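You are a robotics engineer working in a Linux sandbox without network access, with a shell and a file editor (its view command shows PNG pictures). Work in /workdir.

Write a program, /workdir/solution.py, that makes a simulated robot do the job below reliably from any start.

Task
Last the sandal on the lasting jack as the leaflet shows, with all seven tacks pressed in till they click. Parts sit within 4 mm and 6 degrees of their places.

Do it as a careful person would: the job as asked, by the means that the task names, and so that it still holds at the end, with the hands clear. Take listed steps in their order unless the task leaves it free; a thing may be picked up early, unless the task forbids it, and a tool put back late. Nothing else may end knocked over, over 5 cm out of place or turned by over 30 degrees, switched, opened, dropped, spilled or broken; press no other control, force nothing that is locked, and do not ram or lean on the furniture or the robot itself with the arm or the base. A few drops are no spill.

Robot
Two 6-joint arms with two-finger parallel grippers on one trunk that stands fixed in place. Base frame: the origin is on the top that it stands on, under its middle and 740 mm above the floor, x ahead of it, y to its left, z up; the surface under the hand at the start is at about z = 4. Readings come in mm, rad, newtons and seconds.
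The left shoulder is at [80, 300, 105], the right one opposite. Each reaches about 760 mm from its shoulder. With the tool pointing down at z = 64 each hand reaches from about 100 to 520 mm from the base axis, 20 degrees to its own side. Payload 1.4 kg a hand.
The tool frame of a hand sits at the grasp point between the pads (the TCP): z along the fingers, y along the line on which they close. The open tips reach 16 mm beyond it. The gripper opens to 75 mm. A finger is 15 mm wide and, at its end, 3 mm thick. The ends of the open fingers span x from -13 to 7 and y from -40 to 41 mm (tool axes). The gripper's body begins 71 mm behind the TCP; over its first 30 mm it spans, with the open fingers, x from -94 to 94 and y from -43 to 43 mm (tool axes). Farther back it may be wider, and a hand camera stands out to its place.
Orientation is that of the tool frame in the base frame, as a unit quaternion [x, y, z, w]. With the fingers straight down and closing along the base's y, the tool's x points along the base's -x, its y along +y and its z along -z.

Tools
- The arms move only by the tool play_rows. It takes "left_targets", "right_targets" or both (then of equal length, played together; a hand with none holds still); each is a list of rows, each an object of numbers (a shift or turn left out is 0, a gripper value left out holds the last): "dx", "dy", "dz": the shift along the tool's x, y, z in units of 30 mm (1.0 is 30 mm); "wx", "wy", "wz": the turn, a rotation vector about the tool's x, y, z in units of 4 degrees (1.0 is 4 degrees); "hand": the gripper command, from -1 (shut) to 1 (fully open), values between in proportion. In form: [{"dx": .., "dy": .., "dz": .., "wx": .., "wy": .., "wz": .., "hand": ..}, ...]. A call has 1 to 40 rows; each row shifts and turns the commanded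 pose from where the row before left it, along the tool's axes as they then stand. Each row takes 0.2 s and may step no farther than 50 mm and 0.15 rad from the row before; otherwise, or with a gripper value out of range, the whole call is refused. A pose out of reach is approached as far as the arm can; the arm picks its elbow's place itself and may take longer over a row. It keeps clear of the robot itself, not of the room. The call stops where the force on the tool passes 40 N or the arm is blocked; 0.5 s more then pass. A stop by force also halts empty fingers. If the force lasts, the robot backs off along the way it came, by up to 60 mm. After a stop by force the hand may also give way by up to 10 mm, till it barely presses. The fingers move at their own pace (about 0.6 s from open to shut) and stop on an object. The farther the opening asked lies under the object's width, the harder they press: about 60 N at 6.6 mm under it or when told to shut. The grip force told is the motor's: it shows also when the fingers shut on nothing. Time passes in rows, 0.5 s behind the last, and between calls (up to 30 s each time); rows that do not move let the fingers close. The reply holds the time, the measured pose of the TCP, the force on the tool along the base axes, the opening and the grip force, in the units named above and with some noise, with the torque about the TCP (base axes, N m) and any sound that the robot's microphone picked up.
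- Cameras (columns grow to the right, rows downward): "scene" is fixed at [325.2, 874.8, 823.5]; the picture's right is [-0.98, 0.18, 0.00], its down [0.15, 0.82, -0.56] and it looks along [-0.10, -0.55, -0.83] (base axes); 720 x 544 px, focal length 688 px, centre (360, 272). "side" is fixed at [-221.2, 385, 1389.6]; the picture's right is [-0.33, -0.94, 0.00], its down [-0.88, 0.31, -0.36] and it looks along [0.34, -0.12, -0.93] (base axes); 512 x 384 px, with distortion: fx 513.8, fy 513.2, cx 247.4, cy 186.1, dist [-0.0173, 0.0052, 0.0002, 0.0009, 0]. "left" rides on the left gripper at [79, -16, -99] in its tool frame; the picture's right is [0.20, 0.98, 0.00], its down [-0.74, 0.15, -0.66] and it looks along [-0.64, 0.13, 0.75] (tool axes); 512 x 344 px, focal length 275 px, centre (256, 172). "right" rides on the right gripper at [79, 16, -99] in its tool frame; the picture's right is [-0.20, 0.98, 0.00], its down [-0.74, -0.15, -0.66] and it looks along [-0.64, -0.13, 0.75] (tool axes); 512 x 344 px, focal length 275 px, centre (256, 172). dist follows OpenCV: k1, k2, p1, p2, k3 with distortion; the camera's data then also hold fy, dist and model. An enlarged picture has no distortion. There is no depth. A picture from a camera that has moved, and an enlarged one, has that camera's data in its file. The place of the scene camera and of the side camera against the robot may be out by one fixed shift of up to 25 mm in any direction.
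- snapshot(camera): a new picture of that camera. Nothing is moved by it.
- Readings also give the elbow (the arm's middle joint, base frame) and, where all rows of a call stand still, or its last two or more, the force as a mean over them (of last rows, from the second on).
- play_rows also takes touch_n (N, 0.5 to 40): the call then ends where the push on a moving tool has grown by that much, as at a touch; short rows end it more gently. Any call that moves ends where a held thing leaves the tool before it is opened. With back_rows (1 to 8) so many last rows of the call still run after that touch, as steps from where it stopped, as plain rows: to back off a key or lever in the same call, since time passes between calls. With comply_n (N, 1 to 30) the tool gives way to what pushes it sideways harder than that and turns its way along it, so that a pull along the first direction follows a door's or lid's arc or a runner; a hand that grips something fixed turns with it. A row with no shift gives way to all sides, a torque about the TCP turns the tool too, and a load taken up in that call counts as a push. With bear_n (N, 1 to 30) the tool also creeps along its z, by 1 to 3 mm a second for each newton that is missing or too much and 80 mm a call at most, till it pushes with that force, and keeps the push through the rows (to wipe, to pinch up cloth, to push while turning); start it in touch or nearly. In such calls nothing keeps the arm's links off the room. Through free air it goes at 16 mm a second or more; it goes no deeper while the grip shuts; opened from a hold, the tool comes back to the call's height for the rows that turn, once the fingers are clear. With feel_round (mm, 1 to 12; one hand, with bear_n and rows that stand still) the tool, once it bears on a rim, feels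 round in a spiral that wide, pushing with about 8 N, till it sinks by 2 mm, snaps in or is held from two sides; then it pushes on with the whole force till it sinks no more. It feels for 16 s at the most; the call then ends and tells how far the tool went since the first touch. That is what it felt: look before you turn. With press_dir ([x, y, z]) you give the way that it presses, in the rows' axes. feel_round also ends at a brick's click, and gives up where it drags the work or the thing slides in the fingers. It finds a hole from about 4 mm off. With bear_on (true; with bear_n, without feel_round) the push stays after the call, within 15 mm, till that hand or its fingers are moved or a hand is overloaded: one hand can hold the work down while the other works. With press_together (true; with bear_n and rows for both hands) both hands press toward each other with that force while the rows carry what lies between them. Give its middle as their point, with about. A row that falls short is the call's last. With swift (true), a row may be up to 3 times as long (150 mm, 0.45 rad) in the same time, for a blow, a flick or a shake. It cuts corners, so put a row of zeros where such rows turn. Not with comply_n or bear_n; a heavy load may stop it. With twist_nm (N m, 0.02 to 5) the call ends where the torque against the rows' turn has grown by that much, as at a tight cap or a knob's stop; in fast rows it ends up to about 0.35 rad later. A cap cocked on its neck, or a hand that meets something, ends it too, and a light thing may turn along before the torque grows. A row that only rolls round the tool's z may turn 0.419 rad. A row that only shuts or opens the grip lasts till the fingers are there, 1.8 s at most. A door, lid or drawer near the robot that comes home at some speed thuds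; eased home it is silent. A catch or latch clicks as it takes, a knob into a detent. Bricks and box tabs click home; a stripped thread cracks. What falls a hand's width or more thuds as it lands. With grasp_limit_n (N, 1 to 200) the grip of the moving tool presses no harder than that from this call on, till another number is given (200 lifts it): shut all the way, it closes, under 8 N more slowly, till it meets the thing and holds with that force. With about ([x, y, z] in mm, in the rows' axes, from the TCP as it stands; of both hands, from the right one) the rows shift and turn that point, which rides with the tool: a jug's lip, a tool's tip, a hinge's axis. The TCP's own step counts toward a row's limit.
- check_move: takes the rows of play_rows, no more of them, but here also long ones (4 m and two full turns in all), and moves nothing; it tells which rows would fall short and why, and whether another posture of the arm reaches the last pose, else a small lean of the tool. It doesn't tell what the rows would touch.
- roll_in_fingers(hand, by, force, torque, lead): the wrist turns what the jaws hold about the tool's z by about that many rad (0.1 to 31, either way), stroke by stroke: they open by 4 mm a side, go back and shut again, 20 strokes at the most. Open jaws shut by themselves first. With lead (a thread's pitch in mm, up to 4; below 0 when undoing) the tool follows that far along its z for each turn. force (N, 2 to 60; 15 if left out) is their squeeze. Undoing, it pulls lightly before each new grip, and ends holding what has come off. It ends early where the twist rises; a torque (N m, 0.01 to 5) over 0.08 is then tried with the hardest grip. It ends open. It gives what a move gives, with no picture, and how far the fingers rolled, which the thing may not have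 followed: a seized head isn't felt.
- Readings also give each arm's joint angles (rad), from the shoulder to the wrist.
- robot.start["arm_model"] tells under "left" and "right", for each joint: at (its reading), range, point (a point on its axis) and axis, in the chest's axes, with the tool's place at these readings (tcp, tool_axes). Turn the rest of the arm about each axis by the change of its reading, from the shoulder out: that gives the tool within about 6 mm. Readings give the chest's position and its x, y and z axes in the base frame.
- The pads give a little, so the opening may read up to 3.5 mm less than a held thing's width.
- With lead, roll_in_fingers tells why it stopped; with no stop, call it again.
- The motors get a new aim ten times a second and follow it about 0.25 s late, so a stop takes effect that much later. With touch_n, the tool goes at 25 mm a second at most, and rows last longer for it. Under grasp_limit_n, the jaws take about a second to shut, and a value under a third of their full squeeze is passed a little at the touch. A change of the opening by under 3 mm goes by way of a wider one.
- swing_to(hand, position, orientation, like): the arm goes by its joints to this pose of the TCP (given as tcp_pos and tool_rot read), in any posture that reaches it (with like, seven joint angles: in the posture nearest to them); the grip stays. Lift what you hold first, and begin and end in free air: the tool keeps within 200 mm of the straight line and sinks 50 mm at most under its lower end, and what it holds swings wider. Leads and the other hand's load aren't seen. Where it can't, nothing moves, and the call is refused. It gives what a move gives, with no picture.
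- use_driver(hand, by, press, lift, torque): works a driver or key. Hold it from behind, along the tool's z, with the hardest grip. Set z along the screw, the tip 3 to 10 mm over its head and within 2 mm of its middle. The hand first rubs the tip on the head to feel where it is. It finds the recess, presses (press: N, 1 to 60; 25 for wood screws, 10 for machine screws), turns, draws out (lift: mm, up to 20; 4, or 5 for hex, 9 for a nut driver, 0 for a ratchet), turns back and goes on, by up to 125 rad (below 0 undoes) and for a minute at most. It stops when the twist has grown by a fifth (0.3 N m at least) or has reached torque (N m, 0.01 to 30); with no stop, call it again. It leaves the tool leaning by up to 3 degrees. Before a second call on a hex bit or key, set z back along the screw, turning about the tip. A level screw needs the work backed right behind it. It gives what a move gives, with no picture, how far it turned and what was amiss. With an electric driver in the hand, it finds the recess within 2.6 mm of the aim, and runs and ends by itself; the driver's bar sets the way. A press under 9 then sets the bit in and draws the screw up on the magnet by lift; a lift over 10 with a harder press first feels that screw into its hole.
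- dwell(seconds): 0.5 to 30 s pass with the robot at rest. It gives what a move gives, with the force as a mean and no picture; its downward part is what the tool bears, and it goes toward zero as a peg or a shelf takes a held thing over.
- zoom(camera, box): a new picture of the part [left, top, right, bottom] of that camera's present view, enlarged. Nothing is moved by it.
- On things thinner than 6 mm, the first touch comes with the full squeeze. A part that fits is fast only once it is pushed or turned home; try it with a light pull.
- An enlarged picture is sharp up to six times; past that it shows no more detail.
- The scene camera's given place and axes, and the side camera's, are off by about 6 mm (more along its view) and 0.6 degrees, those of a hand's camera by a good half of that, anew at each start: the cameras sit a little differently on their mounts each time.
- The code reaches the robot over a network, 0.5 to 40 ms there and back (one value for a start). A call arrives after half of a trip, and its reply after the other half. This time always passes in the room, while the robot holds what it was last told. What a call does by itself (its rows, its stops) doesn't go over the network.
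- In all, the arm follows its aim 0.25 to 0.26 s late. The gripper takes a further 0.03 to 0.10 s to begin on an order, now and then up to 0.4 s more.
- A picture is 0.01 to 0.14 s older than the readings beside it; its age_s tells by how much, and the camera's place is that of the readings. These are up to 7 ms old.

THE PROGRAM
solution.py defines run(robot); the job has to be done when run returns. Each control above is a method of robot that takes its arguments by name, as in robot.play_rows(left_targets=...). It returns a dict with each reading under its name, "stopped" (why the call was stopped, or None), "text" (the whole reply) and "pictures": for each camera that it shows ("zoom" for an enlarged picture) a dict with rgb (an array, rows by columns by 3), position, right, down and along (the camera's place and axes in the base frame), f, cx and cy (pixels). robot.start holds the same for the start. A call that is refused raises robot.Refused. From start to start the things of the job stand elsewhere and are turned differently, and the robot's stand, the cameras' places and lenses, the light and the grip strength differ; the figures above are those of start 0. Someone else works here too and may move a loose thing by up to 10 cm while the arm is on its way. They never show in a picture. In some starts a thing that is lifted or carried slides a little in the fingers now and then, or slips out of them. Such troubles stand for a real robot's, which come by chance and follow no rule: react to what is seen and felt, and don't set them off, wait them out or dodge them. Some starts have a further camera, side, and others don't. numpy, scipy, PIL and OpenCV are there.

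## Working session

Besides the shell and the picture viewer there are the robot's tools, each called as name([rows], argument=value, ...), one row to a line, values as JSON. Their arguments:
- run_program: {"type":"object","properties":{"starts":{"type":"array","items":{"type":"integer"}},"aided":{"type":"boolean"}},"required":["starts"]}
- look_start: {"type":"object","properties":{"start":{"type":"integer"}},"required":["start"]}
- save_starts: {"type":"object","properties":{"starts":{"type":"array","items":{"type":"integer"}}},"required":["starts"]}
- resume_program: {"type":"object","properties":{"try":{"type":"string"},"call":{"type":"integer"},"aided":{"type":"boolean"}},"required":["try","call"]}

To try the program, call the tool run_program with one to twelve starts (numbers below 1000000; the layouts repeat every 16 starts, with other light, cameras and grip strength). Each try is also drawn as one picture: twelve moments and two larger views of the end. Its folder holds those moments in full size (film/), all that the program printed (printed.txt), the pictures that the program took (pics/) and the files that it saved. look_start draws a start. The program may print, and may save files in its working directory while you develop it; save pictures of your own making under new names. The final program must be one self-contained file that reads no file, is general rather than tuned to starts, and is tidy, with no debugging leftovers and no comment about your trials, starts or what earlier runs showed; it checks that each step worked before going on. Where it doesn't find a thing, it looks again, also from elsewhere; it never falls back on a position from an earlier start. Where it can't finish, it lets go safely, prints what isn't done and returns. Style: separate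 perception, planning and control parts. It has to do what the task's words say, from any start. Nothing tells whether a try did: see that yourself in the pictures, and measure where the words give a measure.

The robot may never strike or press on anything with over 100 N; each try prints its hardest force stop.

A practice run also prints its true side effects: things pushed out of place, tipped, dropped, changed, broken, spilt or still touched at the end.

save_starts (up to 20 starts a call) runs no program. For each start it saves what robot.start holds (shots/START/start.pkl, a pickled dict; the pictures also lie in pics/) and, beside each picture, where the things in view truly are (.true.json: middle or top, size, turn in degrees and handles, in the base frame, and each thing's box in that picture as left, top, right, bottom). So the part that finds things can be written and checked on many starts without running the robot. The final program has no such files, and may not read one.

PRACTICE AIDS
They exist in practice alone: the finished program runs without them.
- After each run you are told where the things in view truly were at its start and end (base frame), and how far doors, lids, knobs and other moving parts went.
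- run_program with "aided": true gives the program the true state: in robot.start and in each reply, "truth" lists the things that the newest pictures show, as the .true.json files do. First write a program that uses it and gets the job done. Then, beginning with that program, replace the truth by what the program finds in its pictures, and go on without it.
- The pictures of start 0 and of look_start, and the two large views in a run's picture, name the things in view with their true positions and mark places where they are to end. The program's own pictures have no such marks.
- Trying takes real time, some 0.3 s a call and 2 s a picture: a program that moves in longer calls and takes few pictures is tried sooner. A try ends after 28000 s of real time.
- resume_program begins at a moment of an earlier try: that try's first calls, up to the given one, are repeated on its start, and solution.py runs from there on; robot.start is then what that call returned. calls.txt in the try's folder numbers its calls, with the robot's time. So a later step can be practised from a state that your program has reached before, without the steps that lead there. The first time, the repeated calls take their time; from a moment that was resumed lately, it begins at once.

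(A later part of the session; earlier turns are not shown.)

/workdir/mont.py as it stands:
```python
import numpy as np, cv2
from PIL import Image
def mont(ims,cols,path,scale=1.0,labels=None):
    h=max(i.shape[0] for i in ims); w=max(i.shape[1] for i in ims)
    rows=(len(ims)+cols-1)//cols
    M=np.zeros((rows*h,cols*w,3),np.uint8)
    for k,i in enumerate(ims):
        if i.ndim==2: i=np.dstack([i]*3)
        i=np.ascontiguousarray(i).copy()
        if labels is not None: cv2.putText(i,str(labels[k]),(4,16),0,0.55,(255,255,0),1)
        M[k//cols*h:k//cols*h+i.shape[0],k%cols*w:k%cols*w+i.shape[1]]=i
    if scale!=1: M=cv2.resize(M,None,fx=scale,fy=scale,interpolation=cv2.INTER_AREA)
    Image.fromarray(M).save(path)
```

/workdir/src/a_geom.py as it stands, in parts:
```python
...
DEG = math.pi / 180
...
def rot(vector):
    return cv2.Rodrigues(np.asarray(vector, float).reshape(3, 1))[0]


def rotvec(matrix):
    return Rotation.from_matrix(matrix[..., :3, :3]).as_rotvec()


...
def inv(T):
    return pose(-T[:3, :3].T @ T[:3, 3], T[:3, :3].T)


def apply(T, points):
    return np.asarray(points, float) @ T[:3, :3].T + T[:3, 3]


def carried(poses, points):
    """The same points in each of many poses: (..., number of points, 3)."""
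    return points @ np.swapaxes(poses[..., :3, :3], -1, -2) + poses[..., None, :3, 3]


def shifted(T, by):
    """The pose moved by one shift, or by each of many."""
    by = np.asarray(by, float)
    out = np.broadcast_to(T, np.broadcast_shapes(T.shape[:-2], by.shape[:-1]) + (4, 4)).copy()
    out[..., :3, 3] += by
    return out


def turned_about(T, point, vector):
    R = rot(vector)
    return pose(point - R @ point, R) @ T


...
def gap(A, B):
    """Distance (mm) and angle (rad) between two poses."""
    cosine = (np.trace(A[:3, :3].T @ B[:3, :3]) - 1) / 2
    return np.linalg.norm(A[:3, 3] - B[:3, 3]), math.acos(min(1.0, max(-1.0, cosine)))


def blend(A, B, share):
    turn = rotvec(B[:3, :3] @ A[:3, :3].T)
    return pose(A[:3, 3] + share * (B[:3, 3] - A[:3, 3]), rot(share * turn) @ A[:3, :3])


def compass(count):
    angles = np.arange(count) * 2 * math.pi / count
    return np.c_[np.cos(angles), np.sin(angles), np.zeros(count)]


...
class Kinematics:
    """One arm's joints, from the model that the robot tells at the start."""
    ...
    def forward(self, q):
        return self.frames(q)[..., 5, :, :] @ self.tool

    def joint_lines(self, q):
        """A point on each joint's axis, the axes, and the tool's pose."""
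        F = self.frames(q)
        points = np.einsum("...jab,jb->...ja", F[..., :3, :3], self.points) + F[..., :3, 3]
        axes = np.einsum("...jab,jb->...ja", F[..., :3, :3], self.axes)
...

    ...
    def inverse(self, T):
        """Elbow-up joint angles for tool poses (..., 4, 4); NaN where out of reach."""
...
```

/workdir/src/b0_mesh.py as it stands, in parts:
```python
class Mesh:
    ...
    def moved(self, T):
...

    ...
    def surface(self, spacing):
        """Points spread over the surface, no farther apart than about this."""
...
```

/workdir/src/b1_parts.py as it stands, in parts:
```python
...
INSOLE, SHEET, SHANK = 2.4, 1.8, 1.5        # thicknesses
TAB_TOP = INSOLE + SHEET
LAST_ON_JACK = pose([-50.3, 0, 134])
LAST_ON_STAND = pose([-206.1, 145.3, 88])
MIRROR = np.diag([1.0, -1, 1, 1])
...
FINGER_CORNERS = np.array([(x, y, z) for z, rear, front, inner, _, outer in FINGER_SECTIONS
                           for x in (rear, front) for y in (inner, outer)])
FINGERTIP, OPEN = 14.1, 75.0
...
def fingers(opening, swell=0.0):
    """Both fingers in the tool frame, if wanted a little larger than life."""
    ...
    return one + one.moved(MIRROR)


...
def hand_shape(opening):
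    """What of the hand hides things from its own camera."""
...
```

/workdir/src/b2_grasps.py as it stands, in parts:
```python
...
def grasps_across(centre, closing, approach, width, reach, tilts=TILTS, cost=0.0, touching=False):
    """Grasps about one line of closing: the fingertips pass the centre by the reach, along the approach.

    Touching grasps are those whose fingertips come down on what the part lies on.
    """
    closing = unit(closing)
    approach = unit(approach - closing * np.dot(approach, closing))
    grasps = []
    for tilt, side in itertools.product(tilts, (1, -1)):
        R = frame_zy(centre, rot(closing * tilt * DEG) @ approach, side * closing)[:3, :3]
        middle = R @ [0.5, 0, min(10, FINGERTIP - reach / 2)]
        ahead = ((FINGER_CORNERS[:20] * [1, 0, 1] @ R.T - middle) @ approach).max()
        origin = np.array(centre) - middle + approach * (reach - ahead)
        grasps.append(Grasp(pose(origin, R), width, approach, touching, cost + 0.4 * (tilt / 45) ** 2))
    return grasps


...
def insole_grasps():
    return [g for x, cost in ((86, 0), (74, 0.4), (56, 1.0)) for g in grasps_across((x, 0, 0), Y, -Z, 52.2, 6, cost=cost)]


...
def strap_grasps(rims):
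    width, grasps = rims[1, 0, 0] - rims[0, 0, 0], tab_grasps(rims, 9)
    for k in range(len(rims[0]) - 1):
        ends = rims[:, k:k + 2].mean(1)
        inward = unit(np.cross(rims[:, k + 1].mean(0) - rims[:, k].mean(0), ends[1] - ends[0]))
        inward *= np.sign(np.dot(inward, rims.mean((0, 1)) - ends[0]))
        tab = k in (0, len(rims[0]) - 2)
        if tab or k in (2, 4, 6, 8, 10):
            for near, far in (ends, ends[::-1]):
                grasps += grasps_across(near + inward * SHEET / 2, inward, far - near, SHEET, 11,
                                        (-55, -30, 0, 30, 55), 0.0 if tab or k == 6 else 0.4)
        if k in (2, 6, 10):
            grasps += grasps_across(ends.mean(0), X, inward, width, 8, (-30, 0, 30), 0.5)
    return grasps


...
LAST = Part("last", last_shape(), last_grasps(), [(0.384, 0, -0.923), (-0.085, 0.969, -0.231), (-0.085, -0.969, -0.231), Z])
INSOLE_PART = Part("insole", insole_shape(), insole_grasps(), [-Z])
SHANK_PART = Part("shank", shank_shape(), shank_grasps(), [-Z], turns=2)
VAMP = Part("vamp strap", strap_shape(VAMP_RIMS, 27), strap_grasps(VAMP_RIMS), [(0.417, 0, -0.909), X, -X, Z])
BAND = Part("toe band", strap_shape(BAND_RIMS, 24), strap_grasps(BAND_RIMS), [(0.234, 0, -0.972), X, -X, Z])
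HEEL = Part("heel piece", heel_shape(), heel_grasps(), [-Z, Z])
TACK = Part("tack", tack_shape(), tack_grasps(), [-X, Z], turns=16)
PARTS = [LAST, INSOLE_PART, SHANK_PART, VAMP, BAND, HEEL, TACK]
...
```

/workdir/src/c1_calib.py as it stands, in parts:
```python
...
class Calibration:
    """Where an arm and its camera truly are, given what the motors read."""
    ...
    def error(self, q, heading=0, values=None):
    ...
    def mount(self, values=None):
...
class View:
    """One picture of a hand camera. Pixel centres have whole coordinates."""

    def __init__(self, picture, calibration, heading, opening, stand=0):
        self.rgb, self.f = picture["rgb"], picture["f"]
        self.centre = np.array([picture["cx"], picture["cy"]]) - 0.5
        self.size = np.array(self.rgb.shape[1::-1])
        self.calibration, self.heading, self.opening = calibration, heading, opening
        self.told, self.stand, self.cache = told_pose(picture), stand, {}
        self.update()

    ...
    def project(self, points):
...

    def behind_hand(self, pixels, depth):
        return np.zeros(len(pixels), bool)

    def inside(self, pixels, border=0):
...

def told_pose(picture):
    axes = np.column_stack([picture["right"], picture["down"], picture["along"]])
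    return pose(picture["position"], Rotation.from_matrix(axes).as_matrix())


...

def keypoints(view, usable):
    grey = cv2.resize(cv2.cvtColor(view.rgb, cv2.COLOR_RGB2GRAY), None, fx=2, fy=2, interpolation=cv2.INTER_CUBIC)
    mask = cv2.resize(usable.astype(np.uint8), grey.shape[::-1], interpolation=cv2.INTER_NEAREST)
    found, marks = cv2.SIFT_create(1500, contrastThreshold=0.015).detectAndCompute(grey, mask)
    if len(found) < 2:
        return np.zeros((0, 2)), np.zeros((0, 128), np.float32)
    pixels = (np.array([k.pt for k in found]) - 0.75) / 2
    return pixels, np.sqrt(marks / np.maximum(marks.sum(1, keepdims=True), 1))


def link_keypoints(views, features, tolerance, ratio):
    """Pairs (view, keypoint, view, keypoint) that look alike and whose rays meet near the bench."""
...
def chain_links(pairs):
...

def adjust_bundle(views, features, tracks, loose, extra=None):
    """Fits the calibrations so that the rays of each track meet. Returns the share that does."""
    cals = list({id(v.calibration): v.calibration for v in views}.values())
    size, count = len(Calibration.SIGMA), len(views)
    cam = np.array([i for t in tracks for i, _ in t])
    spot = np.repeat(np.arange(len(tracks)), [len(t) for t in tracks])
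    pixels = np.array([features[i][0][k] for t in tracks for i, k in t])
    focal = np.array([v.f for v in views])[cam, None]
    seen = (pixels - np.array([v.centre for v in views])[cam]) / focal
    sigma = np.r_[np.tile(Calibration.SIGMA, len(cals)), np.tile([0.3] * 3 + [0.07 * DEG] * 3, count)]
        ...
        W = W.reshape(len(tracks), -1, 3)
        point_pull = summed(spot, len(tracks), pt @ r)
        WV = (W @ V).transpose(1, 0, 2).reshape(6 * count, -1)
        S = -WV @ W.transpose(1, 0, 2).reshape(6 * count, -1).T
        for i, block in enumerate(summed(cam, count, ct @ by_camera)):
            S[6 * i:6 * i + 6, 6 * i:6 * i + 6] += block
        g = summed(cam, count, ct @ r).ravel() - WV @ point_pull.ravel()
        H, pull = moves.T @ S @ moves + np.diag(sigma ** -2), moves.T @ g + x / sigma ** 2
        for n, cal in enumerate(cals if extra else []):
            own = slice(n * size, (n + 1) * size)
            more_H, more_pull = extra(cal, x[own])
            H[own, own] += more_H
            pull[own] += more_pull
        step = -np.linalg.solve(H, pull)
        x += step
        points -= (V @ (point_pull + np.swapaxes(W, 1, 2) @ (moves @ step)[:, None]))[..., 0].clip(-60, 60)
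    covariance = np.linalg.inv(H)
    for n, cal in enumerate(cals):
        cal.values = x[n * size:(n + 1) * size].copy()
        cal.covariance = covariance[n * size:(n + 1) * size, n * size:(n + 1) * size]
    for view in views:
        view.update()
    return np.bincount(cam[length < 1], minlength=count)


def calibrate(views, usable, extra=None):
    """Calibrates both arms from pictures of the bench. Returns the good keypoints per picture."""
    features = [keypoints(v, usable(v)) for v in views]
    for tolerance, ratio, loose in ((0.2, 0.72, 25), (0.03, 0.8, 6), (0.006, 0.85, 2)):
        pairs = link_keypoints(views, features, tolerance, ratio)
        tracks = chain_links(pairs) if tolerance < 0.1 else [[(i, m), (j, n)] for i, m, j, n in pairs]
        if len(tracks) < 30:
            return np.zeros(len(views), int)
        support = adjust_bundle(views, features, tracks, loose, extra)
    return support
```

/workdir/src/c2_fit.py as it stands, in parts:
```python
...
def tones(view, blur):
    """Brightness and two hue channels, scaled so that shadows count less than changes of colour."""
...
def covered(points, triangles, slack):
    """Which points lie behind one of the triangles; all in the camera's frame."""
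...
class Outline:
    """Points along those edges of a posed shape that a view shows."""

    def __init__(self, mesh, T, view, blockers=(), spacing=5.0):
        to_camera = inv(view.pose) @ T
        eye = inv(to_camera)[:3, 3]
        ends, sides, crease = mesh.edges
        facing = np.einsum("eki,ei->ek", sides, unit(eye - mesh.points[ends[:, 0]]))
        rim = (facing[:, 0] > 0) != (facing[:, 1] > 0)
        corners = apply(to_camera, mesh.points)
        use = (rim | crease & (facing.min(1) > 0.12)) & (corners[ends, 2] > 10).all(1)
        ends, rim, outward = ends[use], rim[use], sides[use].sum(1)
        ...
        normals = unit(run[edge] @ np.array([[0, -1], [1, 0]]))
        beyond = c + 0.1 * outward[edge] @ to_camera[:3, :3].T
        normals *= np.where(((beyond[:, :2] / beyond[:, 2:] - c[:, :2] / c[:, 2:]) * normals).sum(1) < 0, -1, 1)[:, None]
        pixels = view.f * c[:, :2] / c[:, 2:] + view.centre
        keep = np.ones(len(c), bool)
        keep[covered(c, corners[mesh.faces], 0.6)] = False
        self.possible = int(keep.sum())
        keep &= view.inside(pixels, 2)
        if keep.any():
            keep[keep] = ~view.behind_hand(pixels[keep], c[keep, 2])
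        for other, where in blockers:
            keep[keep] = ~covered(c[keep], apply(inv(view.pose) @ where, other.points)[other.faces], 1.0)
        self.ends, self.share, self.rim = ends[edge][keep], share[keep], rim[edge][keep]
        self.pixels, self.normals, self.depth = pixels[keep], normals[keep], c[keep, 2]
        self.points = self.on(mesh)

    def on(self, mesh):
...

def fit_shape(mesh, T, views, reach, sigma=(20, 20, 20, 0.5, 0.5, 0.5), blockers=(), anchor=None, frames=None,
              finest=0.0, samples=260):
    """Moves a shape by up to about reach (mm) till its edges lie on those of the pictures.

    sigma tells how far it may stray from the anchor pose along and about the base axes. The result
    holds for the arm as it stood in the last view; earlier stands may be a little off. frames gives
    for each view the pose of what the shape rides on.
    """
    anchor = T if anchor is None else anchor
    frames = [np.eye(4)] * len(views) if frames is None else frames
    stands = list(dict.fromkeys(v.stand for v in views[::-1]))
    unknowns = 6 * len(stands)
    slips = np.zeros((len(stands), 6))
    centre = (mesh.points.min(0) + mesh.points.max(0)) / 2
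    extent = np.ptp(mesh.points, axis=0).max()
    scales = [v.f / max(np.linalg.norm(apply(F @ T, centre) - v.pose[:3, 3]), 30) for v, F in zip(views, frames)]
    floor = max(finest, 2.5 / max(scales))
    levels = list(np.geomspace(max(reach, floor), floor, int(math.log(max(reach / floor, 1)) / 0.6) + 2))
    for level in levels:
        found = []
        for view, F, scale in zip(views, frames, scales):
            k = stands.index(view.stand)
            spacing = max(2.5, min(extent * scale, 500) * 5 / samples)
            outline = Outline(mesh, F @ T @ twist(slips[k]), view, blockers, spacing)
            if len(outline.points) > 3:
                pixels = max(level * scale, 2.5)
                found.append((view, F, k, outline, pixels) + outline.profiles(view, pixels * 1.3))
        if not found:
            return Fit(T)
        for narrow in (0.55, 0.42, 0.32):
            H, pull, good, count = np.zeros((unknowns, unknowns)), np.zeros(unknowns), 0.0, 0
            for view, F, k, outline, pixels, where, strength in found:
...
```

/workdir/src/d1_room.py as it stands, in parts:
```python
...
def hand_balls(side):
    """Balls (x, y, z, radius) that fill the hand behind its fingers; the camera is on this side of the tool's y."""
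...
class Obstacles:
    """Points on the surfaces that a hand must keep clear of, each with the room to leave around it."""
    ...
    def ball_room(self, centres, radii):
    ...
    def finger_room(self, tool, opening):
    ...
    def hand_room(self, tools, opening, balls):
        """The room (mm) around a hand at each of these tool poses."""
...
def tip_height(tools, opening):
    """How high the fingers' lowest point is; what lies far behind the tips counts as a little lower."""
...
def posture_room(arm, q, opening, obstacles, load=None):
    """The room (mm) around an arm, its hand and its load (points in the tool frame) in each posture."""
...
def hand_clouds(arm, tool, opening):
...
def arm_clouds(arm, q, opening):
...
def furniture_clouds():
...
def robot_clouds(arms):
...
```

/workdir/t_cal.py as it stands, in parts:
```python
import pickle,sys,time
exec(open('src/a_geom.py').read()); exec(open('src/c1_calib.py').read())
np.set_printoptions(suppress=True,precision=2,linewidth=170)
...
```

```bash
cd /workdir; sed -i 's/width, grasps = rims\[1, 0, 0\] - rims\[0, 0, 0\], tab_grasps(rims, 9)/width, grasps = rims[1, 0, 0] - rims[0, 0, 0], tab_grasps(rims, 6)/' src/b2_grasps.py
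python - <<'E'
s=open('src/b2_grasps.py').read()
s=s.replace("""    return [g for x, cost in ((86, 0), (74, 0.4), (56, 1.0)) for g in grasps_across((x, 0, 0), Y, -Z, 52.2, 6, cost=cost)]
""","""    grasps = grasps_across((86, 0, 0), Y, -Z, 52.2, INSOLE, cost=2.0, touching=True)
    for x, cost in ((86, 0), (74, 0.4), (56, 1.0)):
        grasps += grasps_across((x, 0, 0), Y, -Z, 52.2, 6, cost=cost)
    return grasps
""")
s=s.replace("ahead = ((FINGER_CORNERS[:20] *","ahead = ((FINGER_CORNERS[:16] *")
open('src/b2_grasps.py','w').write(s)
E
cat > src/d2_transfer.py <<'E'


# ======================================================================
# Planning: which hand takes a thing how, and where it changes its hold
# ======================================================================

class Thing:
    def __init__(self, part, T):
        self.part, self.pose, self.placed = part, T, False

    @property
    def middle(self):
        return self.part.middle(self.pose)

    @property
    def lowest(self):
        return apply(self.pose, self.part.corners)[:, 2].min()

    @property
    def cloud(self):
        return apply(self.pose, self.part.cloud)

    @property
    def light(self):
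        """Whether a finger may brush it."""
        return not self.placed and self.part is not LAST


class Scene:
    """What is known of the bench."""

    def __init__(self, arms):
        self.arms, self.jack, self.things = arms, None, []
        self.robot = robot_clouds(arms)

    def thing(self, part):
        return next((t for t in self.things if t.part is part), None)

    def other(self, arm):
        return self.arms[1 - self.arms.index(arm)]

    def lying(self, without=()):
        held = [arm.held for arm in self.arms]
        return [t for t in self.things if t not in without and t not in held]

    def hard_clouds(self, without=()):
        things = [(t.cloud, 0.4 if t.placed else 2.0) for t in self.lying(without) if not t.light]
        return self.robot + [(apply(self.jack, points), slack) for points, slack in furniture_clouds()] + things

    def soft_clouds(self, without=()):
        return [(t.cloud, 1.0) for t in self.lying(without) if t.light]

    def around(self, arm, without=()):
        """All that this arm must keep clear of on its way."""
        other = self.other(arm)
        clouds = arm_clouds(other, other.q, other.opening)
        if other.held and other.held not in without:
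            clouds.append((other.held.cloud, 1.0))
        if self.jack is None:
            unknown = box([0, 1], [-700, 700], [0, 500]).moved(pose([490, 0, 0], rot(Y * 30 * DEG)))
            return Obstacles(clouds + self.robot + [(unknown.surface(25), 10.0)], floor=100.0)
        return Obstacles(clouds + self.hard_clouds(without) + self.soft_clouds(without))


@functools.lru_cache(None)
def part_obstacles(part):
    return Obstacles([(part.cloud, 0.0)], floor=-1e4)


@functools.lru_cache(None)
def usable_grasps(part):
    """The grasps in which the closing fingers meet nothing of the part but what they are to hold."""
    return [g for g in part.grasps if part_obstacles(part).finger_room(g.pose, g.width + 6) > -0.3]


def rough_costs(arm, poses, grasps, floor=0.0):
    """For each pose of a part and each grasp: a cost from the joints' ranges and the floor alone, or infinity."""
    tools = poses[..., None, :, :] @ np.array([g.pose for g in grasps])
    tips = tip_height(tools, np.array([g.width + 8 for g in grasps])) + [2.5 * g.touching for g in grasps]
    body = (tools[..., 2, :3] @ arm.balls[:, :3].T + tools[..., 2, 3:] - arm.balls[:, 3]).min(-1) - 3
    costs, free = np.full(tips.shape, np.inf), np.minimum(tips, body) > floor
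    margin = arm.margin(arm.kin.inverse(tools[free]))
    costs[free] = np.where(margin > LEAST_MARGIN, 4 * np.maximum(0.3 - margin, 0), np.inf)
    return costs


Work = collections.namedtuple("Work", "arm grasp way direction opening cost")
Work.__doc__ = """How a hand works at a site.

The held part goes along the way (poses, from free air to where it rests); the empty hand comes in
along the direction, or leaves against it, with this opening.
"""
BACKINGS = np.array([0, 4, 9, 16, 28, 45.0])


class Site:
    """Where a part lies or is to go: the ways there, of which the least number of poses must be passed."""

    def __init__(self, part, ways, hard, soft=None, least=None, spares=(24, 12), grasps=None):
        self.part, self.ways, self.hard, self.soft, self.spares = part, ways, hard, soft, spares
        self.least = least or len(ways[0])
        self.grasps = usable_grasps(part) if grasps is None else grasps
        self.known, self.rough = {}, {}

    def rough_costs(self, arm, grasps):
        ends = np.array([[way[0], way[self.least - 1]] for way in self.ways])
        return rough_costs(arm, ends, grasps, self.hard.floor).max(1)

    def bounds(self, arm):
        """For each of the grasps, the least that it can cost."""
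        if arm not in self.rough:
            self.rough[arm] = self.rough_costs(arm, self.grasps)
        return self.rough[arm].min(0)

    def best(self, arm, k):
        if (arm, k) not in self.known:
            self.bounds(arm)
            self.known[arm, k] = self.work(arm, self.grasps[k], self.rough[arm][:, k])
        return self.known[arm, k]

    def all(self, arms):
        works = [self.best(arm, k) for arm in arms for k in np.flatnonzero(np.isfinite(self.bounds(arm)))]
        return sorted(filter(None, works), key=lambda work: work.cost + work.grasp.cost)

    def work(self, arm, grasp, rough=None):
        """The cheapest way to work here with one grasp, or None."""
        rough = self.rough_costs(arm, [grasp])[:, 0] if rough is None else rough
        best = None
        for k in np.argsort(rough, kind="stable"):
            if rough[k] >= (best.cost - 0.3 if best else np.inf):
                break
            found = self.along(arm, grasp, self.ways[k], rough[k])
            best = found if found and (not best or found.cost < best.cost) else best
        return best

    def along(self, arm, grasp, way, cost):
        tools = shifted(way @ grasp.pose, -2.5 * grasp.touching * way[:, :3, :3] @ grasp.approach)
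        q = arm.kin.inverse(tools)
        count = np.cumprod(arm.margin(q) > LEAST_MARGIN).sum()
        if count < self.least:
            return None
        count = np.cumprod(posture_room(arm, q[:count], grasp.width, self.hard) > 0).sum()
        for n in range(count, self.least - 1, -1):
            found = self.way_in(arm, grasp, way[n - 1], tools[n - 1])
            if found:
                short = 0.02 * np.linalg.norm(way[n - 1, :3, 3] - way[-1, :3, 3])
                return Work(arm, grasp, way[:n], found[1], found[2], cost + short + found[0])
        return None

    def way_in(self, arm, grasp, T, tool):
        """The cost, direction and opening with which the empty hand best gets to the tool pose."""
        directions, best = [T[:3, :3] @ grasp.approach], None
        directions += [d for d in (tool[:3, 2], -Z) if np.dot(d, directions[0]) < 0.99 and np.dot(d, tool[:3, 2]) > 0.3]
        for (k, direction), spare in itertools.product(enumerate(directions), self.spares):
            opening = min(OPEN, grasp.width + spare)
            cost = 0.1 * k + 0.5 * (spare < self.spares[0])
            if best and best[0] <= cost:
                continue
            tools = shifted(tool, -BACKINGS[:, None] * direction)
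            q = arm.kin.inverse(tools)
            if arm.margin(q).min() < LEAST_MARGIN:
                continue
            own = part_obstacles(self.part).hand_room(inv(T) @ tools, opening, arm.balls).min()
            room = posture_room(arm, q, opening, self.hard) if own > 0.8 else [-1]
            if min(room) < 0 or room[-1] < 5:
                continue
            cost += 0.3 * max(3.5 - own, 0) + 0.15 * max(3 - min(room), 0)
            if self.soft:
                brush = min(self.soft.hand_room(tools, opening, arm.balls).min(), self.soft.finger_room(tool, grasp.width))
                cost += 0.3 * max(2.5 - brush, 0) + 4 * (brush < -0.5) + max(-brush, 0) * 0.5
            if not best or cost < best[0]:
                best = cost, direction, opening
        return best


def lifted(T, heights):
    return shifted(T, np.outer(heights, Z))


def pick_site(scene, thing, grasps=None):
    part, lowest = thing.part, thing.lowest
    floor = lowest if part.radius < 60 or lowest < 6 else 0.0
    hard, soft = ([(points[points[:, 2] > floor + 2.5], slack) for points, slack in clouds]
                  for clouds in (scene.hard_clouds([thing]), scene.soft_clouds([thing])))
    hard, soft = Obstacles(hard, floor - 0.01), Obstacles(soft, -1e4)
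    ways = [lifted(thing.pose, (45, 25, 10, 0))]
    if not thing.placed and scrapes(part, lifted(thing.pose, np.arange(10, 55, 5)), hard):
        aside = [shifted(thing.pose, [70 * d + 40 * Z, 50 * d + 10 * Z, 20 * d + 6 * Z, 0 * Z]) for d in compass(12)]
        ways = [w for w in aside if not scrapes(part, [blend(a, b, s) for a, b in zip(w[:2], w[1:]) for s in (0, 0.3, 0.6, 1)], hard)] or ways
    return Site(part, [way @ turn for way in ways for turn in part.turns], hard, soft, grasps=grasps)


def scrapes(part, poses, obstacles, room=-1.5):
    return obstacles.ball_room(carried(np.array(poses), part.cloud[::4]), 0.0).min() < room


def goal_site(scene, thing, place, grasps=None):
    """The ways onto the jack or the last for a thing whose place is given in the last's frame."""
    part = thing.part
    last = scene.jack @ LAST_ON_JACK if part is LAST else scene.thing(LAST).pose
    hard, least = Obstacles(scene.hard_clouds([thing])), None
    if part in (VAMP, BAND):
        stops, ways, least = np.array([250, 236, 222, 211, 204, 196, 185, 172, 160, 150, 140]), [], 4
        for lift in (2.5, 5.7):
            way = np.array([pose([x, 0, TAB_TOP + lift + np.interp(x, [210, 236], [0, 2.5])]) for x in stops])
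            clear = part_obstacles(LAST).ball_room(carried(way, part.cloud[::3]), 0.0).min(1)
            ways.append(way[:np.cumprod((clear > 1.7) & (stops >= place[0, 3])).sum()])
    elif part is HEEL:
        ways = [shifted(place, [(-32, 0, 9), (-18, 0, 5), (-6, 0, 3), (0, 0, 0)])]
    else:
        ways = [lifted(place, {LAST: (52, 30, 15, 0), INSOLE_PART: (32, 14, 5.2), SHANK_PART: (28, 12, 0), TACK: (34, 16, 0)}[part])]
    spares = (22, 10) if part in (LAST, INSOLE_PART, HEEL) else (12, 7)
    return Site(part, [last @ way @ turn for way in ways for turn in part.turns], hard, None, least, spares, grasps)


def plan_direct(arms, source, goal):
    """The cheapest grasp that works at both sites: (cost, the work at the source, the work at the goal), or None."""
    own = np.array([g.cost for g in source.grasps])
    bounds = np.array([source.bounds(arm) + goal.bounds(arm) + own + arm.parked * 0.2 for arm in arms])
    best = None
    for a, k in zip(*np.unravel_index(np.argsort(bounds, None), bounds.shape)):
        if bounds[a, k] >= (best[0] - 0.4 if best else np.inf):
            break
        take = source.best(arms[a], k)
        put = take and goal.best(arms[a], k)
        if put and (not best or take.cost + put.cost + own[k] < best[0]):
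            best = take.cost + put.cost + own[k], take, put
    return best


def free_spots(scene, thing, count=7):
    """Places on the bench with room for the thing and for fingers around it, and a cost for each."""
    mounted = apply(scene.jack @ LAST_ON_JACK, LAST.sketch)
    points = np.concatenate([p for p, _ in scene.hard_clouds([thing]) + scene.soft_clouds([thing])] + [mounted])
    tree = cKDTree(points[points[:, 2] < 150][::2, :2], balanced_tree=False)
    grid = apply(scene.jack, [(x, y, 0) for x in range(-280, 340, 12) for y in range(-230, 250, 12)]) * [1, 1, 0]
    room = tree.query(grid[:, :2])[0]
    spare = np.minimum(room, thing.part.radius + 55) - 0.8 * thing.part.radius
    edge = -np.abs(apply(inv(scene.jack), grid)[:, 0] - 20).clip(min=250) + 250
    score, spots = spare + edge - np.linalg.norm(grid - [260, 0, 0], axis=1) * 0.04 - 200 * (grid[:, 0] < 110), []
    while len(spots) < count and score.max() > -10:
        k = score.argmax()
        if spare[k] > 8:
            spots.append((grid[k], max(50 - spare[k], 0) * 0.03))
        score[np.linalg.norm(grid - grid[k], axis=1) < 70] = -np.inf
    return spots


def costs_of(works, poses):
    """For each pose of the part and each work's arm and grasp: a rough cost, with what the work itself costs."""
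    costs = np.zeros((len(poses), len(works)))
    for arm in {work.arm for work in works}:
        own = [k for k, work in enumerate(works) if work.arm is arm]
        costs[:, own] = rough_costs(arm, poses, [works[k].grasp for k in own], -0.01)
    return costs + [work.cost + work.grasp.cost for work in works]


def plan_relay(scene, thing, holds, finals):
    """Where to lay the thing down for a new hold: (cost, the first hold, the work of laying it down), or None.

    With no final holds given, any free place will do.
    """
    part, spots = thing.part, free_spots(scene, thing)
    rests = part.rests[:1] if part in (LAST, TACK) else part.rests[:3]
    choices = [(pose(spot, rot(Z * yaw * DEG)) @ rest, cost) for spot, cost in spots for rest in rests for yaw in range(0, 360, 20)]
    if not choices:
        return None
    poses, extra = np.array([c[0] for c in choices]), np.array([c[1] for c in choices])
    first, second = costs_of(holds, poses), costs_of(finals, poses) if finals else np.zeros((len(poses), 1))
    total = first.min(1) + second.min(1) + extra
    hard, soft = Obstacles(scene.hard_clouds([thing]), -0.01), Obstacles(scene.soft_clouds([thing]), -1e4)
    best = None

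    def cheapest(site, works, costs):
        for k in np.argsort(costs)[:4]:
            found = np.isfinite(costs[k]) and site.work(works[k].arm, works[k].grasp)
            if found:
                return works[k].cost + works[k].grasp.cost + found.cost, works[k], found
        return None

    for n in np.argsort(total)[:70]:
        if total[n] >= (best[0] - 0.8 if best else np.inf):
            break
        if part.radius > 60 and any(scrapes(part, lifted(poses[n], [4]), near, 3.5) for near in (hard, soft)):
            continue
        site = Site(part, [lifted(poses[n], (45, 25, 10, 0))], hard, soft)
        again = cheapest(site, finals, second[n]) if finals else (0,)
        down = again and cheapest(site, holds, first[n])
        if down and (not best or down[0] + again[0] + extra[n] < best[0]):
            best = down[0] + again[0] + extra[n], down[1], down[2]
    return best


def handover_site(scene, part, T, giver, q, grasp, fixed):
    clouds = arm_clouds(giver, q, grasp.width + 12)
    return Site(part, [T[None]], Obstacles(fixed + clouds), spares=(22, 12))


def plan_handover(scene, thing, holds, finals):
    """Where to hold the thing up for the other hand: (cost, the first hold, the thing's pose), or None."""
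    part, rng = thing.part, np.random.default_rng(scene.arms[0].stand)
    turns = Rotation.random(1500, random_state=rng).as_matrix()
    middles = rng.uniform([250, -70, 210], [400, 70, 330], (len(turns), 3))
    poses = np.array([pose(middle - R @ part.centre, R) for middle, R in zip(middles, turns)])
    first, second = costs_of(holds, poses), costs_of(finals, poses)
    pairs = []
    for a, b in itertools.product(range(len(holds)), range(len(finals))):
        costs = first[:, a] + second[:, b]
        if holds[a].arm is not finals[b].arm and np.isfinite(costs.min()):
            pairs.append((costs.min(), a, b, costs))

    @functools.lru_cache(None)
    def giving(a):
        return Obstacles(hand_clouds(holds[a].arm, holds[a].grasp.pose, holds[a].grasp.width + 12), -1e4)

    fixed = scene.hard_clouds([thing])
    around = Obstacles(fixed + scene.soft_clouds([thing]))
    for _, a, b, costs in sorted(pairs, key=lambda pair: pair[0])[:600]:
        hold, final = holds[a], finals[b]
        if giving(a).hand_room(final.grasp.pose[None], final.grasp.width + 12, final.arm.balls)[0] < 2:
            continue
        for n in np.argsort(costs)[:3]:
            tool = poses[n] @ hold.grasp.pose
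            q = hold.arm.kin.inverse(np.array([tool, shifted(tool, -40 * tool[:3, 2])]))
            if not np.isfinite(costs[n]) or hold.arm.margin(q).min() < LEAST_MARGIN:
                continue
            if posture_room(hold.arm, q, hold.grasp.width, around, apply(inv(hold.grasp.pose), part.sketch)).min() < 15:
                continue
            if handover_site(scene, part, poses[n], hold.arm, q[0], hold.grasp, fixed).work(final.arm, final.grasp):
                return costs[n], hold, poses[n]
    return None


def thinned(works, count=36):
    """The cheapest works, and an even choice of the others."""
    return works if len(works) <= count else works[:8] + works[8::math.ceil((len(works) - 8) / (count - 8))]


def plan_change_of_hold(scene, thing, holds, goal):
    """How to get from one of the holds to one that works at the goal: (cost, hold, work of laying down or pose to hold up)."""
    holds, finals = thinned(holds), thinned(goal.all(scene.arms))
    if not holds or not finals:
        return None
    relay = plan_relay(scene, thing, holds, finals)
    if relay and relay[0] < 7 or thing.part in (TACK, SHANK_PART):
        return relay
    handover = plan_handover(scene, thing, holds, finals)
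    return handover if handover and (not relay or handover[0] + 3 < relay[0]) else relay
E
cat > src/e_arm.py <<'E'


# ======================================================================
# Control: one arm with its gripper and its camera
# ======================================================================

class Trouble(Exception):
    """A step did not go as planned."""


def eased(length):
    """The shares of a way at which its rows end; the length is given in longest rows."""
    for count in itertools.count(1):
        k = np.arange(count)
        pace = np.minimum(np.minimum((k + 1) / 2.2, ((count - k) / 3.6) ** 1.6), 1)
        if pace.sum() >= length:
            return np.cumsum(pace) / pace.sum()


class Arm:
    """Poses and joint angles are the true ones, by the calibration, unless they are called readings."""

    STIFFNESS = np.array([80, 80, 80, 10, 10, 10.0])        # N m / rad
    FRICTION, STICTION = 0.0052, 0.009                      # rad by which a joint trails, and may stick
    PARK = np.array([-0.5, 0.1, 1.4, 1.0, 1.57, 0])

    def __init__(self, robot, name):
        self.robot, self.name = robot, name
        self.kin = Kinematics(robot.start["arm_model"][name], np.round(np.array(robot.start["chest position"]) / 5) * 5)
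        self.heading, self.bias, self.stand, self.held, self.in_hand = np.zeros(6), np.zeros(6), 0, None, None
        self.lens, self.mounts, self.sounds = robot.start["pictures"][name], [], []
        self.read(robot.start)
        self.command, self.parked = self.kin.forward(self.q_read), False
        self.calibration = Calibration(self.kin, inv(self.reading) @ told_pose(self.lens))
        self.balls = hand_balls(np.sign(self.calibration.told_mount[1, 3]))

    def read(self, reply):
        self.reading = pose(reply[self.name + "_tcp_pos"], Rotation.from_quat(reply[self.name + "_tool_rot"]).as_matrix())
        self.q_read = self.kin.inverse(self.reading)
        self.opening, self.force = reply[self.name + "_opening"], np.array(reply[self.name + "_ft_force"])

    @property
    def q(self):
        return self.q_read + self.calibration.error(self.q_read, self.heading)

    @property
    def pose(self):
        return self.kin.forward(self.q)

    @property
    def camera(self):
        return self.pose @ self.calibration.mount()

    def margin(self, q):
        return self.kin.margin(q - self.calibration.values[:6])

    def hold(self, thing, in_hand=None):
        self.held, self.in_hand = thing, in_hand
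        if thing:
            thing.pose = self.pose @ in_hand

    def give(self, q, force, point):
        """By how much the joints' commands must lead for a force (N) on the world at a point of the tool."""
        points, axes, tool = self.kin.joint_lines(q)
        return np.cross(axes, apply(tool, point) - points) @ force / 1000 / self.STIFFNESS

    def carrying(self, q):
        if not self.held or self.held.part is not LAST:
            return 0
        return self.give(q, LAST_WEIGHT * Z, apply(self.in_hand, LAST_BALANCE))

    def play(self, commands, opening=None):
        """Plays commanded poses as rows."""
        rows = []
        for T in commands:
            step = inv(self.command) @ T
            values = np.r_[step[:3, 3] / 30, rotvec(step) / (4 * DEG)]
            rows.append(dict(zip(("dx", "dy", "dz", "wx", "wy", "wz"), map(float, values))))
            self.command = T
        if opening is not None:
            rows[0]["hand"] = float(np.clip(2 * opening / OPEN - 1, -1, 1))
        self.stand, self.parked = self.stand + 1, False
        for first in range(0, len(rows), 40):
            reply = self.robot.play_rows(**{self.name + "_targets": rows[first:first + 40]})
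            self.read(reply)
            self.sounds += [line for line in reply["text"].splitlines() if line.startswith("sound")]
            if self.held:
                self.held.pose = self.pose @ self.in_hand
            if reply["stopped"]:
                self.command = self.kin.forward(self.q_read)
                raise Trouble(f"the {self.name} arm was stopped: {reply['stopped']}")

    def follow(self, path, opening=None, press=None, free=True):
        """Goes through postures, one a row. Each joint's command leads by what its friction and its load take.

        press adds a lead for each row. Only a free arm learns from where it comes to rest.
        """
        q, heading, commands = self.q, self.heading, []
        lead = self.kin.inverse(self.command) - self.q_read - self.carrying(q) - self.bias
        lead = np.clip(lead, -self.STICTION, self.STICTION)
        for k, target in enumerate(path):
            way = np.sign(target - q) * (np.abs(target - q) > 0.0005)
            lead = np.where(way == 0, lead, way * np.maximum(way * lead, self.FRICTION))
            q, heading = np.where(way == 0, q, target), np.where(way == 0, heading, way)
            reading = q - self.calibration.error(q, heading)
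            commands.append(reading + lead + self.bias + self.carrying(q) + (0 if press is None else press[k]))
        before = self.q_read if len(path) < 3 else reading - 0.01 * heading
        self.heading = self.heading if len(path) < 3 else heading
        try:
            self.play(self.kin.forward(np.array(commands)), opening)
        finally:
            self.heading = np.clip(self.heading + (self.q_read - before) / self.calibration.PLAY[0], -1, 1)
            if self.held:
                self.held.pose = self.pose @ self.in_hand
        if free:
            lead = commands[-1] - self.q_read - self.carrying(q)
            self.bias = np.clip(self.bias, lead - self.STICTION, lead + self.STICTION).clip(-0.06, 0.06)

    def paced(self, postures, step):
        """Rows along a fine chain of postures that start and end gently."""
        if np.isnan(postures).any() or self.margin(postures[1:]).min() < min(self.margin(postures[0]), 0) - 0.01:
            raise Trouble(f"the {self.name} arm cannot reach that far")
        tools = self.kin.forward(postures)
        gaps = np.array([gap(a, b) for a, b in zip(tools, tools[1:])])
        run = np.r_[0, np.cumsum(np.max(gaps / [step, min(0.125, step / 180)], 1) + 1e-9)]
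        marks = eased(run[-1]) * run[-1]
        return np.column_stack([np.interp(marks, run, joint) for joint in postures.T])

    def travel(self, route, opening=None):
        step = 26 if self.held and self.held.part is LAST else 43
        self.follow(np.concatenate([self.paced(np.linspace(a, b, 30), step) for a, b in zip([self.q] + route, route)]), opening)

    def line(self, poses, step):
        poses = [self.pose] + list(poses)
        fine = [blend(a, b, share) for a, b in zip(poses, poses[1:]) for share in np.arange(6) / 6] + poses[-1:]
        return self.paced(self.kin.inverse(np.array(fine)), step)

    def move(self, poses, step=14, opening=None, free=True):
        """Moves the tool in straight lines through poses."""
        self.follow(self.line(poses, step), opening, free=free)

    def settle(self, T, point=(0, 0, 8), within=0.5, tries=3):
        """Nudges the arm till a point of the tool is where the pose T puts it."""
        for _ in range(tries):
            q, now = self.q, self.pose
            miss = apply(T, point) - apply(now, point)
            if gap(T, now)[1] > 0.7 * DEG:
                target = self.kin.inverse(T)
            elif np.linalg.norm(miss) > within:
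                points, axes, _ = self.kin.joint_lines(q)
                levers = np.cross(axes, apply(now, point) - points)[:3]
                turns = np.linalg.solve(levers.T, miss)
                target = q + np.r_[turns * (np.abs(turns) * np.linalg.norm(levers, axis=1) > within / 2), 0, 0, 0]
            else:
                break
            self.follow([target] if np.linalg.norm(miss) < 3 else self.paced(np.array([q, target]), 8))

    def grip(self, opening):
        self.play([self.command], opening)

    def look(self, points=None, border=6.0):
        """A picture, enlarged so that it just holds these points with a border (mm) around them."""
        width, height = self.lens["rgb"].shape[1::-1]
        span = width
        if points is not None:
            seen = apply(inv(self.camera), points)
            depth = np.maximum(seen[:, 2:], 30)
            pixels = self.lens["f"] * seen[:, :2] / depth + [self.lens["cx"], self.lens["cy"]]
            margin = self.lens["f"] * border / depth
            low, high = np.maximum((pixels - margin).min(0), 0), np.minimum((pixels + margin).max(0), [width, height])
            span = max(((high - low) * [1, width / height]).max(), width / 6)
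        if span > 0.85 * width:
            picture = self.robot.snapshot(camera=self.name)["pictures"][self.name]
        else:
            size = np.array([span, span * height / width])
            corner = np.clip((low + high - size) / 2, 0, [width, height] - size)
            picture = self.robot.zoom(camera=self.name, box=[float(v) for v in np.r_[corner, corner + size]])["pictures"]["zoom"]
        self.mounts.append(inv(self.reading) @ told_pose(picture))
        load = (self.held.part.mesh, self.in_hand) if self.held else None
        return View(picture, self.calibration, self.heading, self.opening, (self.name, self.stand), load)
E
python - <<'E'
s=open('src/b1_parts.py').read()
s=s.replace("LAST_ON_STAND =","LAST_WEIGHT, LAST_BALANCE = 3.0, (97, 0, -25)       # N, and where it acts\nLAST_ON_STAND =")
open('src/b1_parts.py','w').write(s)
s=open('src/c1_calib.py').read()
s=s.replace("opening, stand=0):","opening, stand=0, load=None):").replace("self.told, self.stand, self.cache = told_pose(picture), stand, {}","self.told, self.stand, self.load, self.cache = told_pose(picture), stand, load, {}")
s=s.replace('''    def behind_hand(self, pixels, depth):
        return np.zeros(len(pixels), bool)
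''','''    def blockers(self):
        """The shapes of the hand and of what it holds, with their poses."""
        hand = [(hand_shape(round(self.opening)), self.tool)]
        return hand + ([(self.load[0], self.tool @ self.load[1])] if self.load else [])
''')
open('src/c1_calib.py','w').write(s)
s=open('src/c2_fit.py').read()
s=s.replace('''        if keep.any():
            keep[keep] = ~view.behind_hand(pixels[keep], c[keep, 2])
        for other, where in blockers:
            keep[keep] = ~covered(c[keep], apply(inv(view.pose) @ where, other.points)[other.faces], 1.0)
''','''        for other, where in list(blockers) + ([] if own_hand else view.blockers()):
            if other is not mesh:
                keep[keep] = ~covered(c[keep], apply(inv(view.pose) @ where, other.points)[other.faces], 1.0)
''').replace("blockers=(), spacing=5.0):","blockers=(), spacing=5.0, own_hand=False):")
s=s.replace("finest=0.0, samples=260):","finest=0.0, samples=260, own_hand=False):").replace("view, blockers, spacing)","view, blockers, spacing, own_hand)")
open('src/c2_fit.py','w').write(s)
E
python - <<'E'
from dev import *
for p in PARTS: t=time.time(); print(p.name,len(p.grasps),len(usable_grasps(p)),time.time()-t)
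D=pickle.load(open('runs/005_start6/log.pkl','rb')); print(D.keys() if isinstance(D,dict) else len(D)); print(open('t_cal.py').read())
E
```

```text
last 138 83 0.09609651565551758
insole 56 52 0.043009281158447266
shank 50 50 0.022395849227905273
vamp strap 186 109 0.05347442626953125
toe band 186 95 0.0525665283203125
heel piece 56 56 0.05294489860534668
tack 24 24 0.01273798942565918
46
import pickle,sys,time
exec(open('src/a_geom.py').read()); exec(open('src/c1_calib.py').read())
np.set_printoptions(suppress=True,precision=2,linewidth=170)
run=sys.argv[1]
L=[l for l in pickle.load(open(run+'/log.pkl','rb')) if l['tag']=='v']
d=pickle.load(open('shots/6/start.pkl','rb'))
def mk(idx):
    C={}
    for h in('left','right'):
        Cn=np.array([inv(l['T'])@told_pose(l['pic']) for l in L if l['arm']==h])
        C[h]=Calibration(Kinematics(d['arm_model'][h],np.array([0,0,105.])),pose(Cn[:,:3,3].mean(0),Rotation.from_matrix(Cn[:,:3,:3]).mean().as_matrix()))
    return C,[View(L[i]['pic'],C[L[i]['arm']],np.sign(L[i]['q']-L[i-1]['q']),75) for i in idx]
masks={}
for h in('left','right'):
    st=np.array([l['pic']['rgb'].max(2) for l in L if l['cam']==h]); masks[h]=~ndimage.binary_dilation(np.percentile(st,75,axis=0)<85,iterations=5)
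ref=None
for idx in (range(44),range(0,44,3),range(1,44,3),range(2,44,3)):
    C,V=mk(idx); t=time.time()
    s=calibrate(V,lambda v:masks['left' if v.calibration is C['left'] else 'right'])
    print(s,time.time()-t)
    for h,c in C.items():
        print(h,c.values[:6]/DEG,c.values[6:9],c.values[9:12]/DEG,c.values[12:], 'sd',np.sqrt(np.diag(c.covariance))[[0,1,2,3,4,5,6,7,8]]/([DEG]*6+[1]*3))
        if ref:
            q=np.array([[0.6,0.4,1.6,1.0,1.57,0],[0.9,0.3,1.7,0.5,2.0,1]])
            for A,B in zip(c.tool(q),ref[h].tool(q)): print('    ',A[:3,3]-B[:3,3],gap(A,B)[1]/DEG)
    ref=ref or C
```

```bash
cd /workdir; python - <<'E'
s=open('src/d2_transfer.py').read()
a=s.index("@functools.lru_cache(None)\ndef usable_grasps"); b=s.index("def rough_costs(arm")
s=s[:a]+'''@functools.lru_cache(None)
def usable_grasps(part):
    """The grasps in which the closing fingers meet only what they are to hold, centred on it and with its true width."""
    grasps = []
    for grasp in part.grasps:
        x, y, z = apply(inv(grasp.pose), part.cloud).T
        rear, front, inner = (np.interp(-z, -FINGER_SECTIONS[:, 0], FINGER_SECTIONS[:, k]) for k in (1, 2, 3))
        between = (z < FINGERTIP) & (x > rear) & (x < front) & (np.abs(y) < grasp.width / 2 + 14)
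        if between.any():
            low, high = (y + inner)[between].min(), (y - inner)[between].max()
            if high - low < min(grasp.width * 1.3 + 4, OPEN - 10):
                extra = min(abs(high - low - grasp.width) * 0.1, 0.6)
                grasps.append(grasp._replace(pose=grasp.pose @ pose(Y * (low + high) / 2), width=high - low, cost=grasp.cost + extra))
    return grasps


'''+s[b:]
open('src/d2_transfer.py','w').write(s)
s=open('src/c2_fit.py').read()
s=s.replace('''    frames = [np.eye(4)] * len(views) if frames is None else frames
    stands = list(dict.fromkeys(v.stand for v in views[::-1]))
''','''    frames = [v.tool if in_hand else np.eye(4) for v in views]
    stand_of = {v: 0 if in_hand else v.stand for v in views}
    stands = list(dict.fromkeys(stand_of[v] for v in views[::-1]))
''').replace("k = stands.index(view.stand)","k = stands.index(stand_of[view])").replace("anchor=None, frames=None,","anchor=None, in_hand=False,")
s=s.replace('''earlier stands may be a little off. frames gives
    for each view the pose of what the shape rides on.''','''earlier stands may be a little off. For a shape
    that is in the hand, poses and axes are those of the tool frame.''')
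open('src/c2_fit.py','w').write(s)
s=open('src/c1_calib.py').read()
a=s.index("def keypoints(view, usable)")
head,rest=s[:a],s[a:]
rest=rest.replace("def keypoints(view, usable):","def keypoints(view):").replace("mask = cv2.resize(usable.astype(np.uint8),","mask = cv2.resize((~hand_mask(view, 7.0)).astype(np.uint8),")
rest=rest.replace("def adjust_bundle(views, features, tracks, loose, extra=None):","def adjust_bundle(views, features, tracks, loose, ties=()):")
rest=rest.replace('''"""Fits the calibrations so that the rays of each track meet. Returns the share that does."""''','''"""Fits the calibrations so that the rays of each track meet. Returns how many do in each view.

    A tie is a calibration with a function that tells, in standard deviations, how far its values miss a further fact.
    """''')
rest=rest.replace('''        for n, cal in enumerate(cals if extra else []):
            own = slice(n * size, (n + 1) * size)
            more_H, more_pull = extra(cal, x[own])
            H[own, own] += more_H
            pull[own] += more_pull
''','''        for cal, tie in ties:
            own = slice(cals.index(cal) * size, (cals.index(cal) + 1) * size)
            miss = tie(x[own])
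            J = np.array([(tie(x[own] + step) - miss) / step.sum() for step in np.diag(1e-3 * cal.SIGMA)])
            H[own, own] += J @ J.T
            pull[own] += J @ miss
''')
rest=rest.replace('''    covariance = np.linalg.inv(H)
''','').replace('''        cal.covariance = covariance[n * size:(n + 1) * size, n * size:(n + 1) * size]
''','')
rest=rest[:rest.index("def calibrate(views")]+'''def finger_tie(views):
    """Ties a camera's mount to where its pictures show the open fingers."""
    cal = views[0].calibration
    shape = fingers(round(np.mean([v.opening for v in views]), 1))
    fit = fit_shape(shape, np.eye(4), views, 3.0, (3, 3, 3, 0.01, 0.01, 0.01), in_hand=True, own_hand=True, samples=500)
    say("finger fit", round(fit.support, 2), fit.pose[:3, 3], rotvec(fit.pose) / DEG)  #D
    seen = inv(cal.mount()) @ fit.pose

    def miss(values):
        T = cal.mount(values) @ seen
        return np.r_[T[:3, 3] / 0.12, rotvec(T) / (0.3 * DEG)] * (fit.support > 0.5)

    return cal, miss


def calibrate(views):
    """Calibrates both arms from pictures of the bench. Returns the number of good keypoints in each picture."""
    features, ties = [keypoints(v) for v in views], []
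    for tolerance, ratio, loose in ((0.2, 0.72, 25), (0.03, 0.8, 6), (0.006, 0.85, 2)):
        pairs = link_keypoints(views, features, tolerance, ratio)
        tracks = chain_links(pairs) if tolerance < 0.1 else [[(i, m), (j, n)] for i, m, j, n in pairs]
        if len(tracks) < 30:
            return np.zeros(len(views), int)
        if tolerance < 0.01:
            ties = [finger_tie([v for v in views if v.calibration is cal]) for cal in {v.calibration for v in views}]
        support = adjust_bundle(views, features, tracks, loose, ties)
    return support
'''
head=head.replace("def told_pose(picture):",'''def silhouette(view, mesh, T):
    """The pixels that a posed shape covers."""
    mask = np.zeros(view.rgb.shape[:2], np.uint8)
    corners = apply(inv(view.pose) @ T, mesh.points)[mesh.faces]
    corners = corners[(corners[:, :, 2] > 5).all(1)]
    for triangle in (8 * (view.f * corners[..., :2] / corners[..., 2:] + view.centre)).clip(-1e5, 1e5).astype(np.int32):
        cv2.fillConvexPoly(mask, triangle, 1, shift=3)
    return mask > 0


def hand_mask(view, border=1.0):
    """The pixels that the hand and its load cover, with a border of about so many mm."""
    mask = np.any([silhouette(view, mesh, T) for mesh, T in view.blockers()], 0)
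    return cv2.distanceTransform((~mask).astype(np.uint8), cv2.DIST_L2, 3) < border * view.f / 100


def told_pose(picture):''')
open('src/c1_calib.py','w').write(head+rest)
E
cat > src/c3_search.py <<'E'


# ======================================================================
# Perception: searching for a shape's pose
# ======================================================================

def edge_field(view, pixels):
    """The edges of a picture, spread over about so many pixels; each as a number whose angle is twice its direction."""
    level = 2 ** (round(2 * math.log2(max(pixels, 1.0))) / 2)
    if ("edges", level) not in view.cache:
        blur = max(level / 3, 0.7)
        image = tones(view, blur)
        gx, gy = (cv2.Sobel(image, cv2.CV_32F, *order, scale=max(blur, 1.0) ** 0.7 / 8) for order in ((1, 0), (0, 1)))
        xx, xy, yy = ((a * b).sum(2) for a, b in ((gx, gx), (gx, gy), (gy, gy)))
        weight = ~hand_mask(view) / (xx + yy + 2.5 ** 2)
        field = cv2.GaussianBlur(cv2.merge([(xx - yy) * weight, 2 * xy * weight]), (0, 0), 0.6 * level)
        view.cache["edges", level] = np.pad(field, ((1, 1), (1, 1), (0, 0))).view(np.complex64)[..., 0]
    return view.cache["edges", level]


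def edge_scores(mesh, T, middle, shifts, view, tolerance):
    """How well a shape's outline lies on a picture's edges after each of these shifts."""
    scale = view.f / np.linalg.norm(middle - view.pose[:3, 3])
    outline = Outline(mesh, T, view, spacing=max(2.0, 1.2 * tolerance * scale), own_hand=True)
    field = edge_field(view, tolerance * scale)
    moved = (view.project(middle + shifts) - view.project(middle))[:, None] + outline.pixels
    column, row = np.moveaxis(np.clip(moved + 1.5, 0, view.size + 1).astype(int), -1, 0)
    normals = (outline.normals[:, 0] - 1j * outline.normals[:, 1]) ** 2
    return (field[row, column] @ normals).real / (outline.possible + 12)


def search(part, middle, views, spread, rests=None, levels=(0,), blockers=(), keep=6):
    """Fits of a part that lies within the spread of a place, in one of its rests on one of the levels; the best first."""
    tolerance = max(part.radius / 15, 1.2)
    steps = np.arange(-round(spread / tolerance), round(spread / tolerance) + 1) * tolerance
    shifts = np.array([(x, y, z) for x in steps for y in steps for z in levels if math.hypot(x, y) <= spread + 1])
    found = []
    for rest in part.rests if rests is None else rests:
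        flat = abs(rest[2, 2]) > 0.99
        count = 1 if flat and part is TACK else int(2 * math.pi * part.radius / (2.4 * tolerance))
        for yaw in np.arange(count // (2 if flat and part is SHANK_PART else 1)) * 2 * math.pi / count:
            T = pose(middle * [1, 1, 0], rot(Z * yaw)) @ rest
            scores = sum(edge_scores(part.mesh, T, part.middle(T), shifts, v, tolerance) for v in views)
            found.append((scores.max(), shifted(T, shifts[scores.argmax()])))
    starts = []
    for _, T in sorted(found, key=lambda item: -item[0]):
        if len(starts) < keep and all(gap(T, other)[1] > 0.3 for other in starts):
            starts.append(T)
    fits = [fit_shape(part.mesh, T, views, 2 * tolerance, (10, 10, 3, 0.12, 0.12, 0.3), blockers) for T in starts]
    return sorted(fits, key=lambda fit: -fit.support)


def leaning(part):
    """The rests of a part, each tipped to all sides as if it leant on something."""
    tipped = [turned_about(rest, part.middle(rest), axis * 24 * DEG) for rest in part.rests[:3] for axis in compass(4)]
    return [shifted(T, -Z * apply(T, part.corners)[:, 2].min()) for T in tipped]


def upright_about_axis(T):
    """A round part's pose, turned about its own axis till its x points as far up as it can."""
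    return T @ pose(rotation=rot(Z * math.atan2(T[2, 1], T[2, 0])))
E
python - <<'E'
from dev import *
for p in PARTS: t=time.time(); g=usable_grasps(p); print(p.name,len(p.grasps),len(g),np.unique(np.round([x.width for x in g])))
E
```

```text
last 138 123 [33. 34. 35. 36. 38. 39. 40. 41. 42. 43. 44. 45. 46. 47. 48. 51. 52. 53. 54. 56. 57. 58. 59. 60. 65.]
insole 56 52 [52. 53. 54. 57.]
shank 50 50 [16.]
vamp strap 186 116 [ 2.  3.  4.  5.  6. 24.]
toe band 186 98 [ 2.  3.  4.  5.  6. 22.]
heel piece 56 56 [57. 58. 59.]
tack 24 24 [12.]
```

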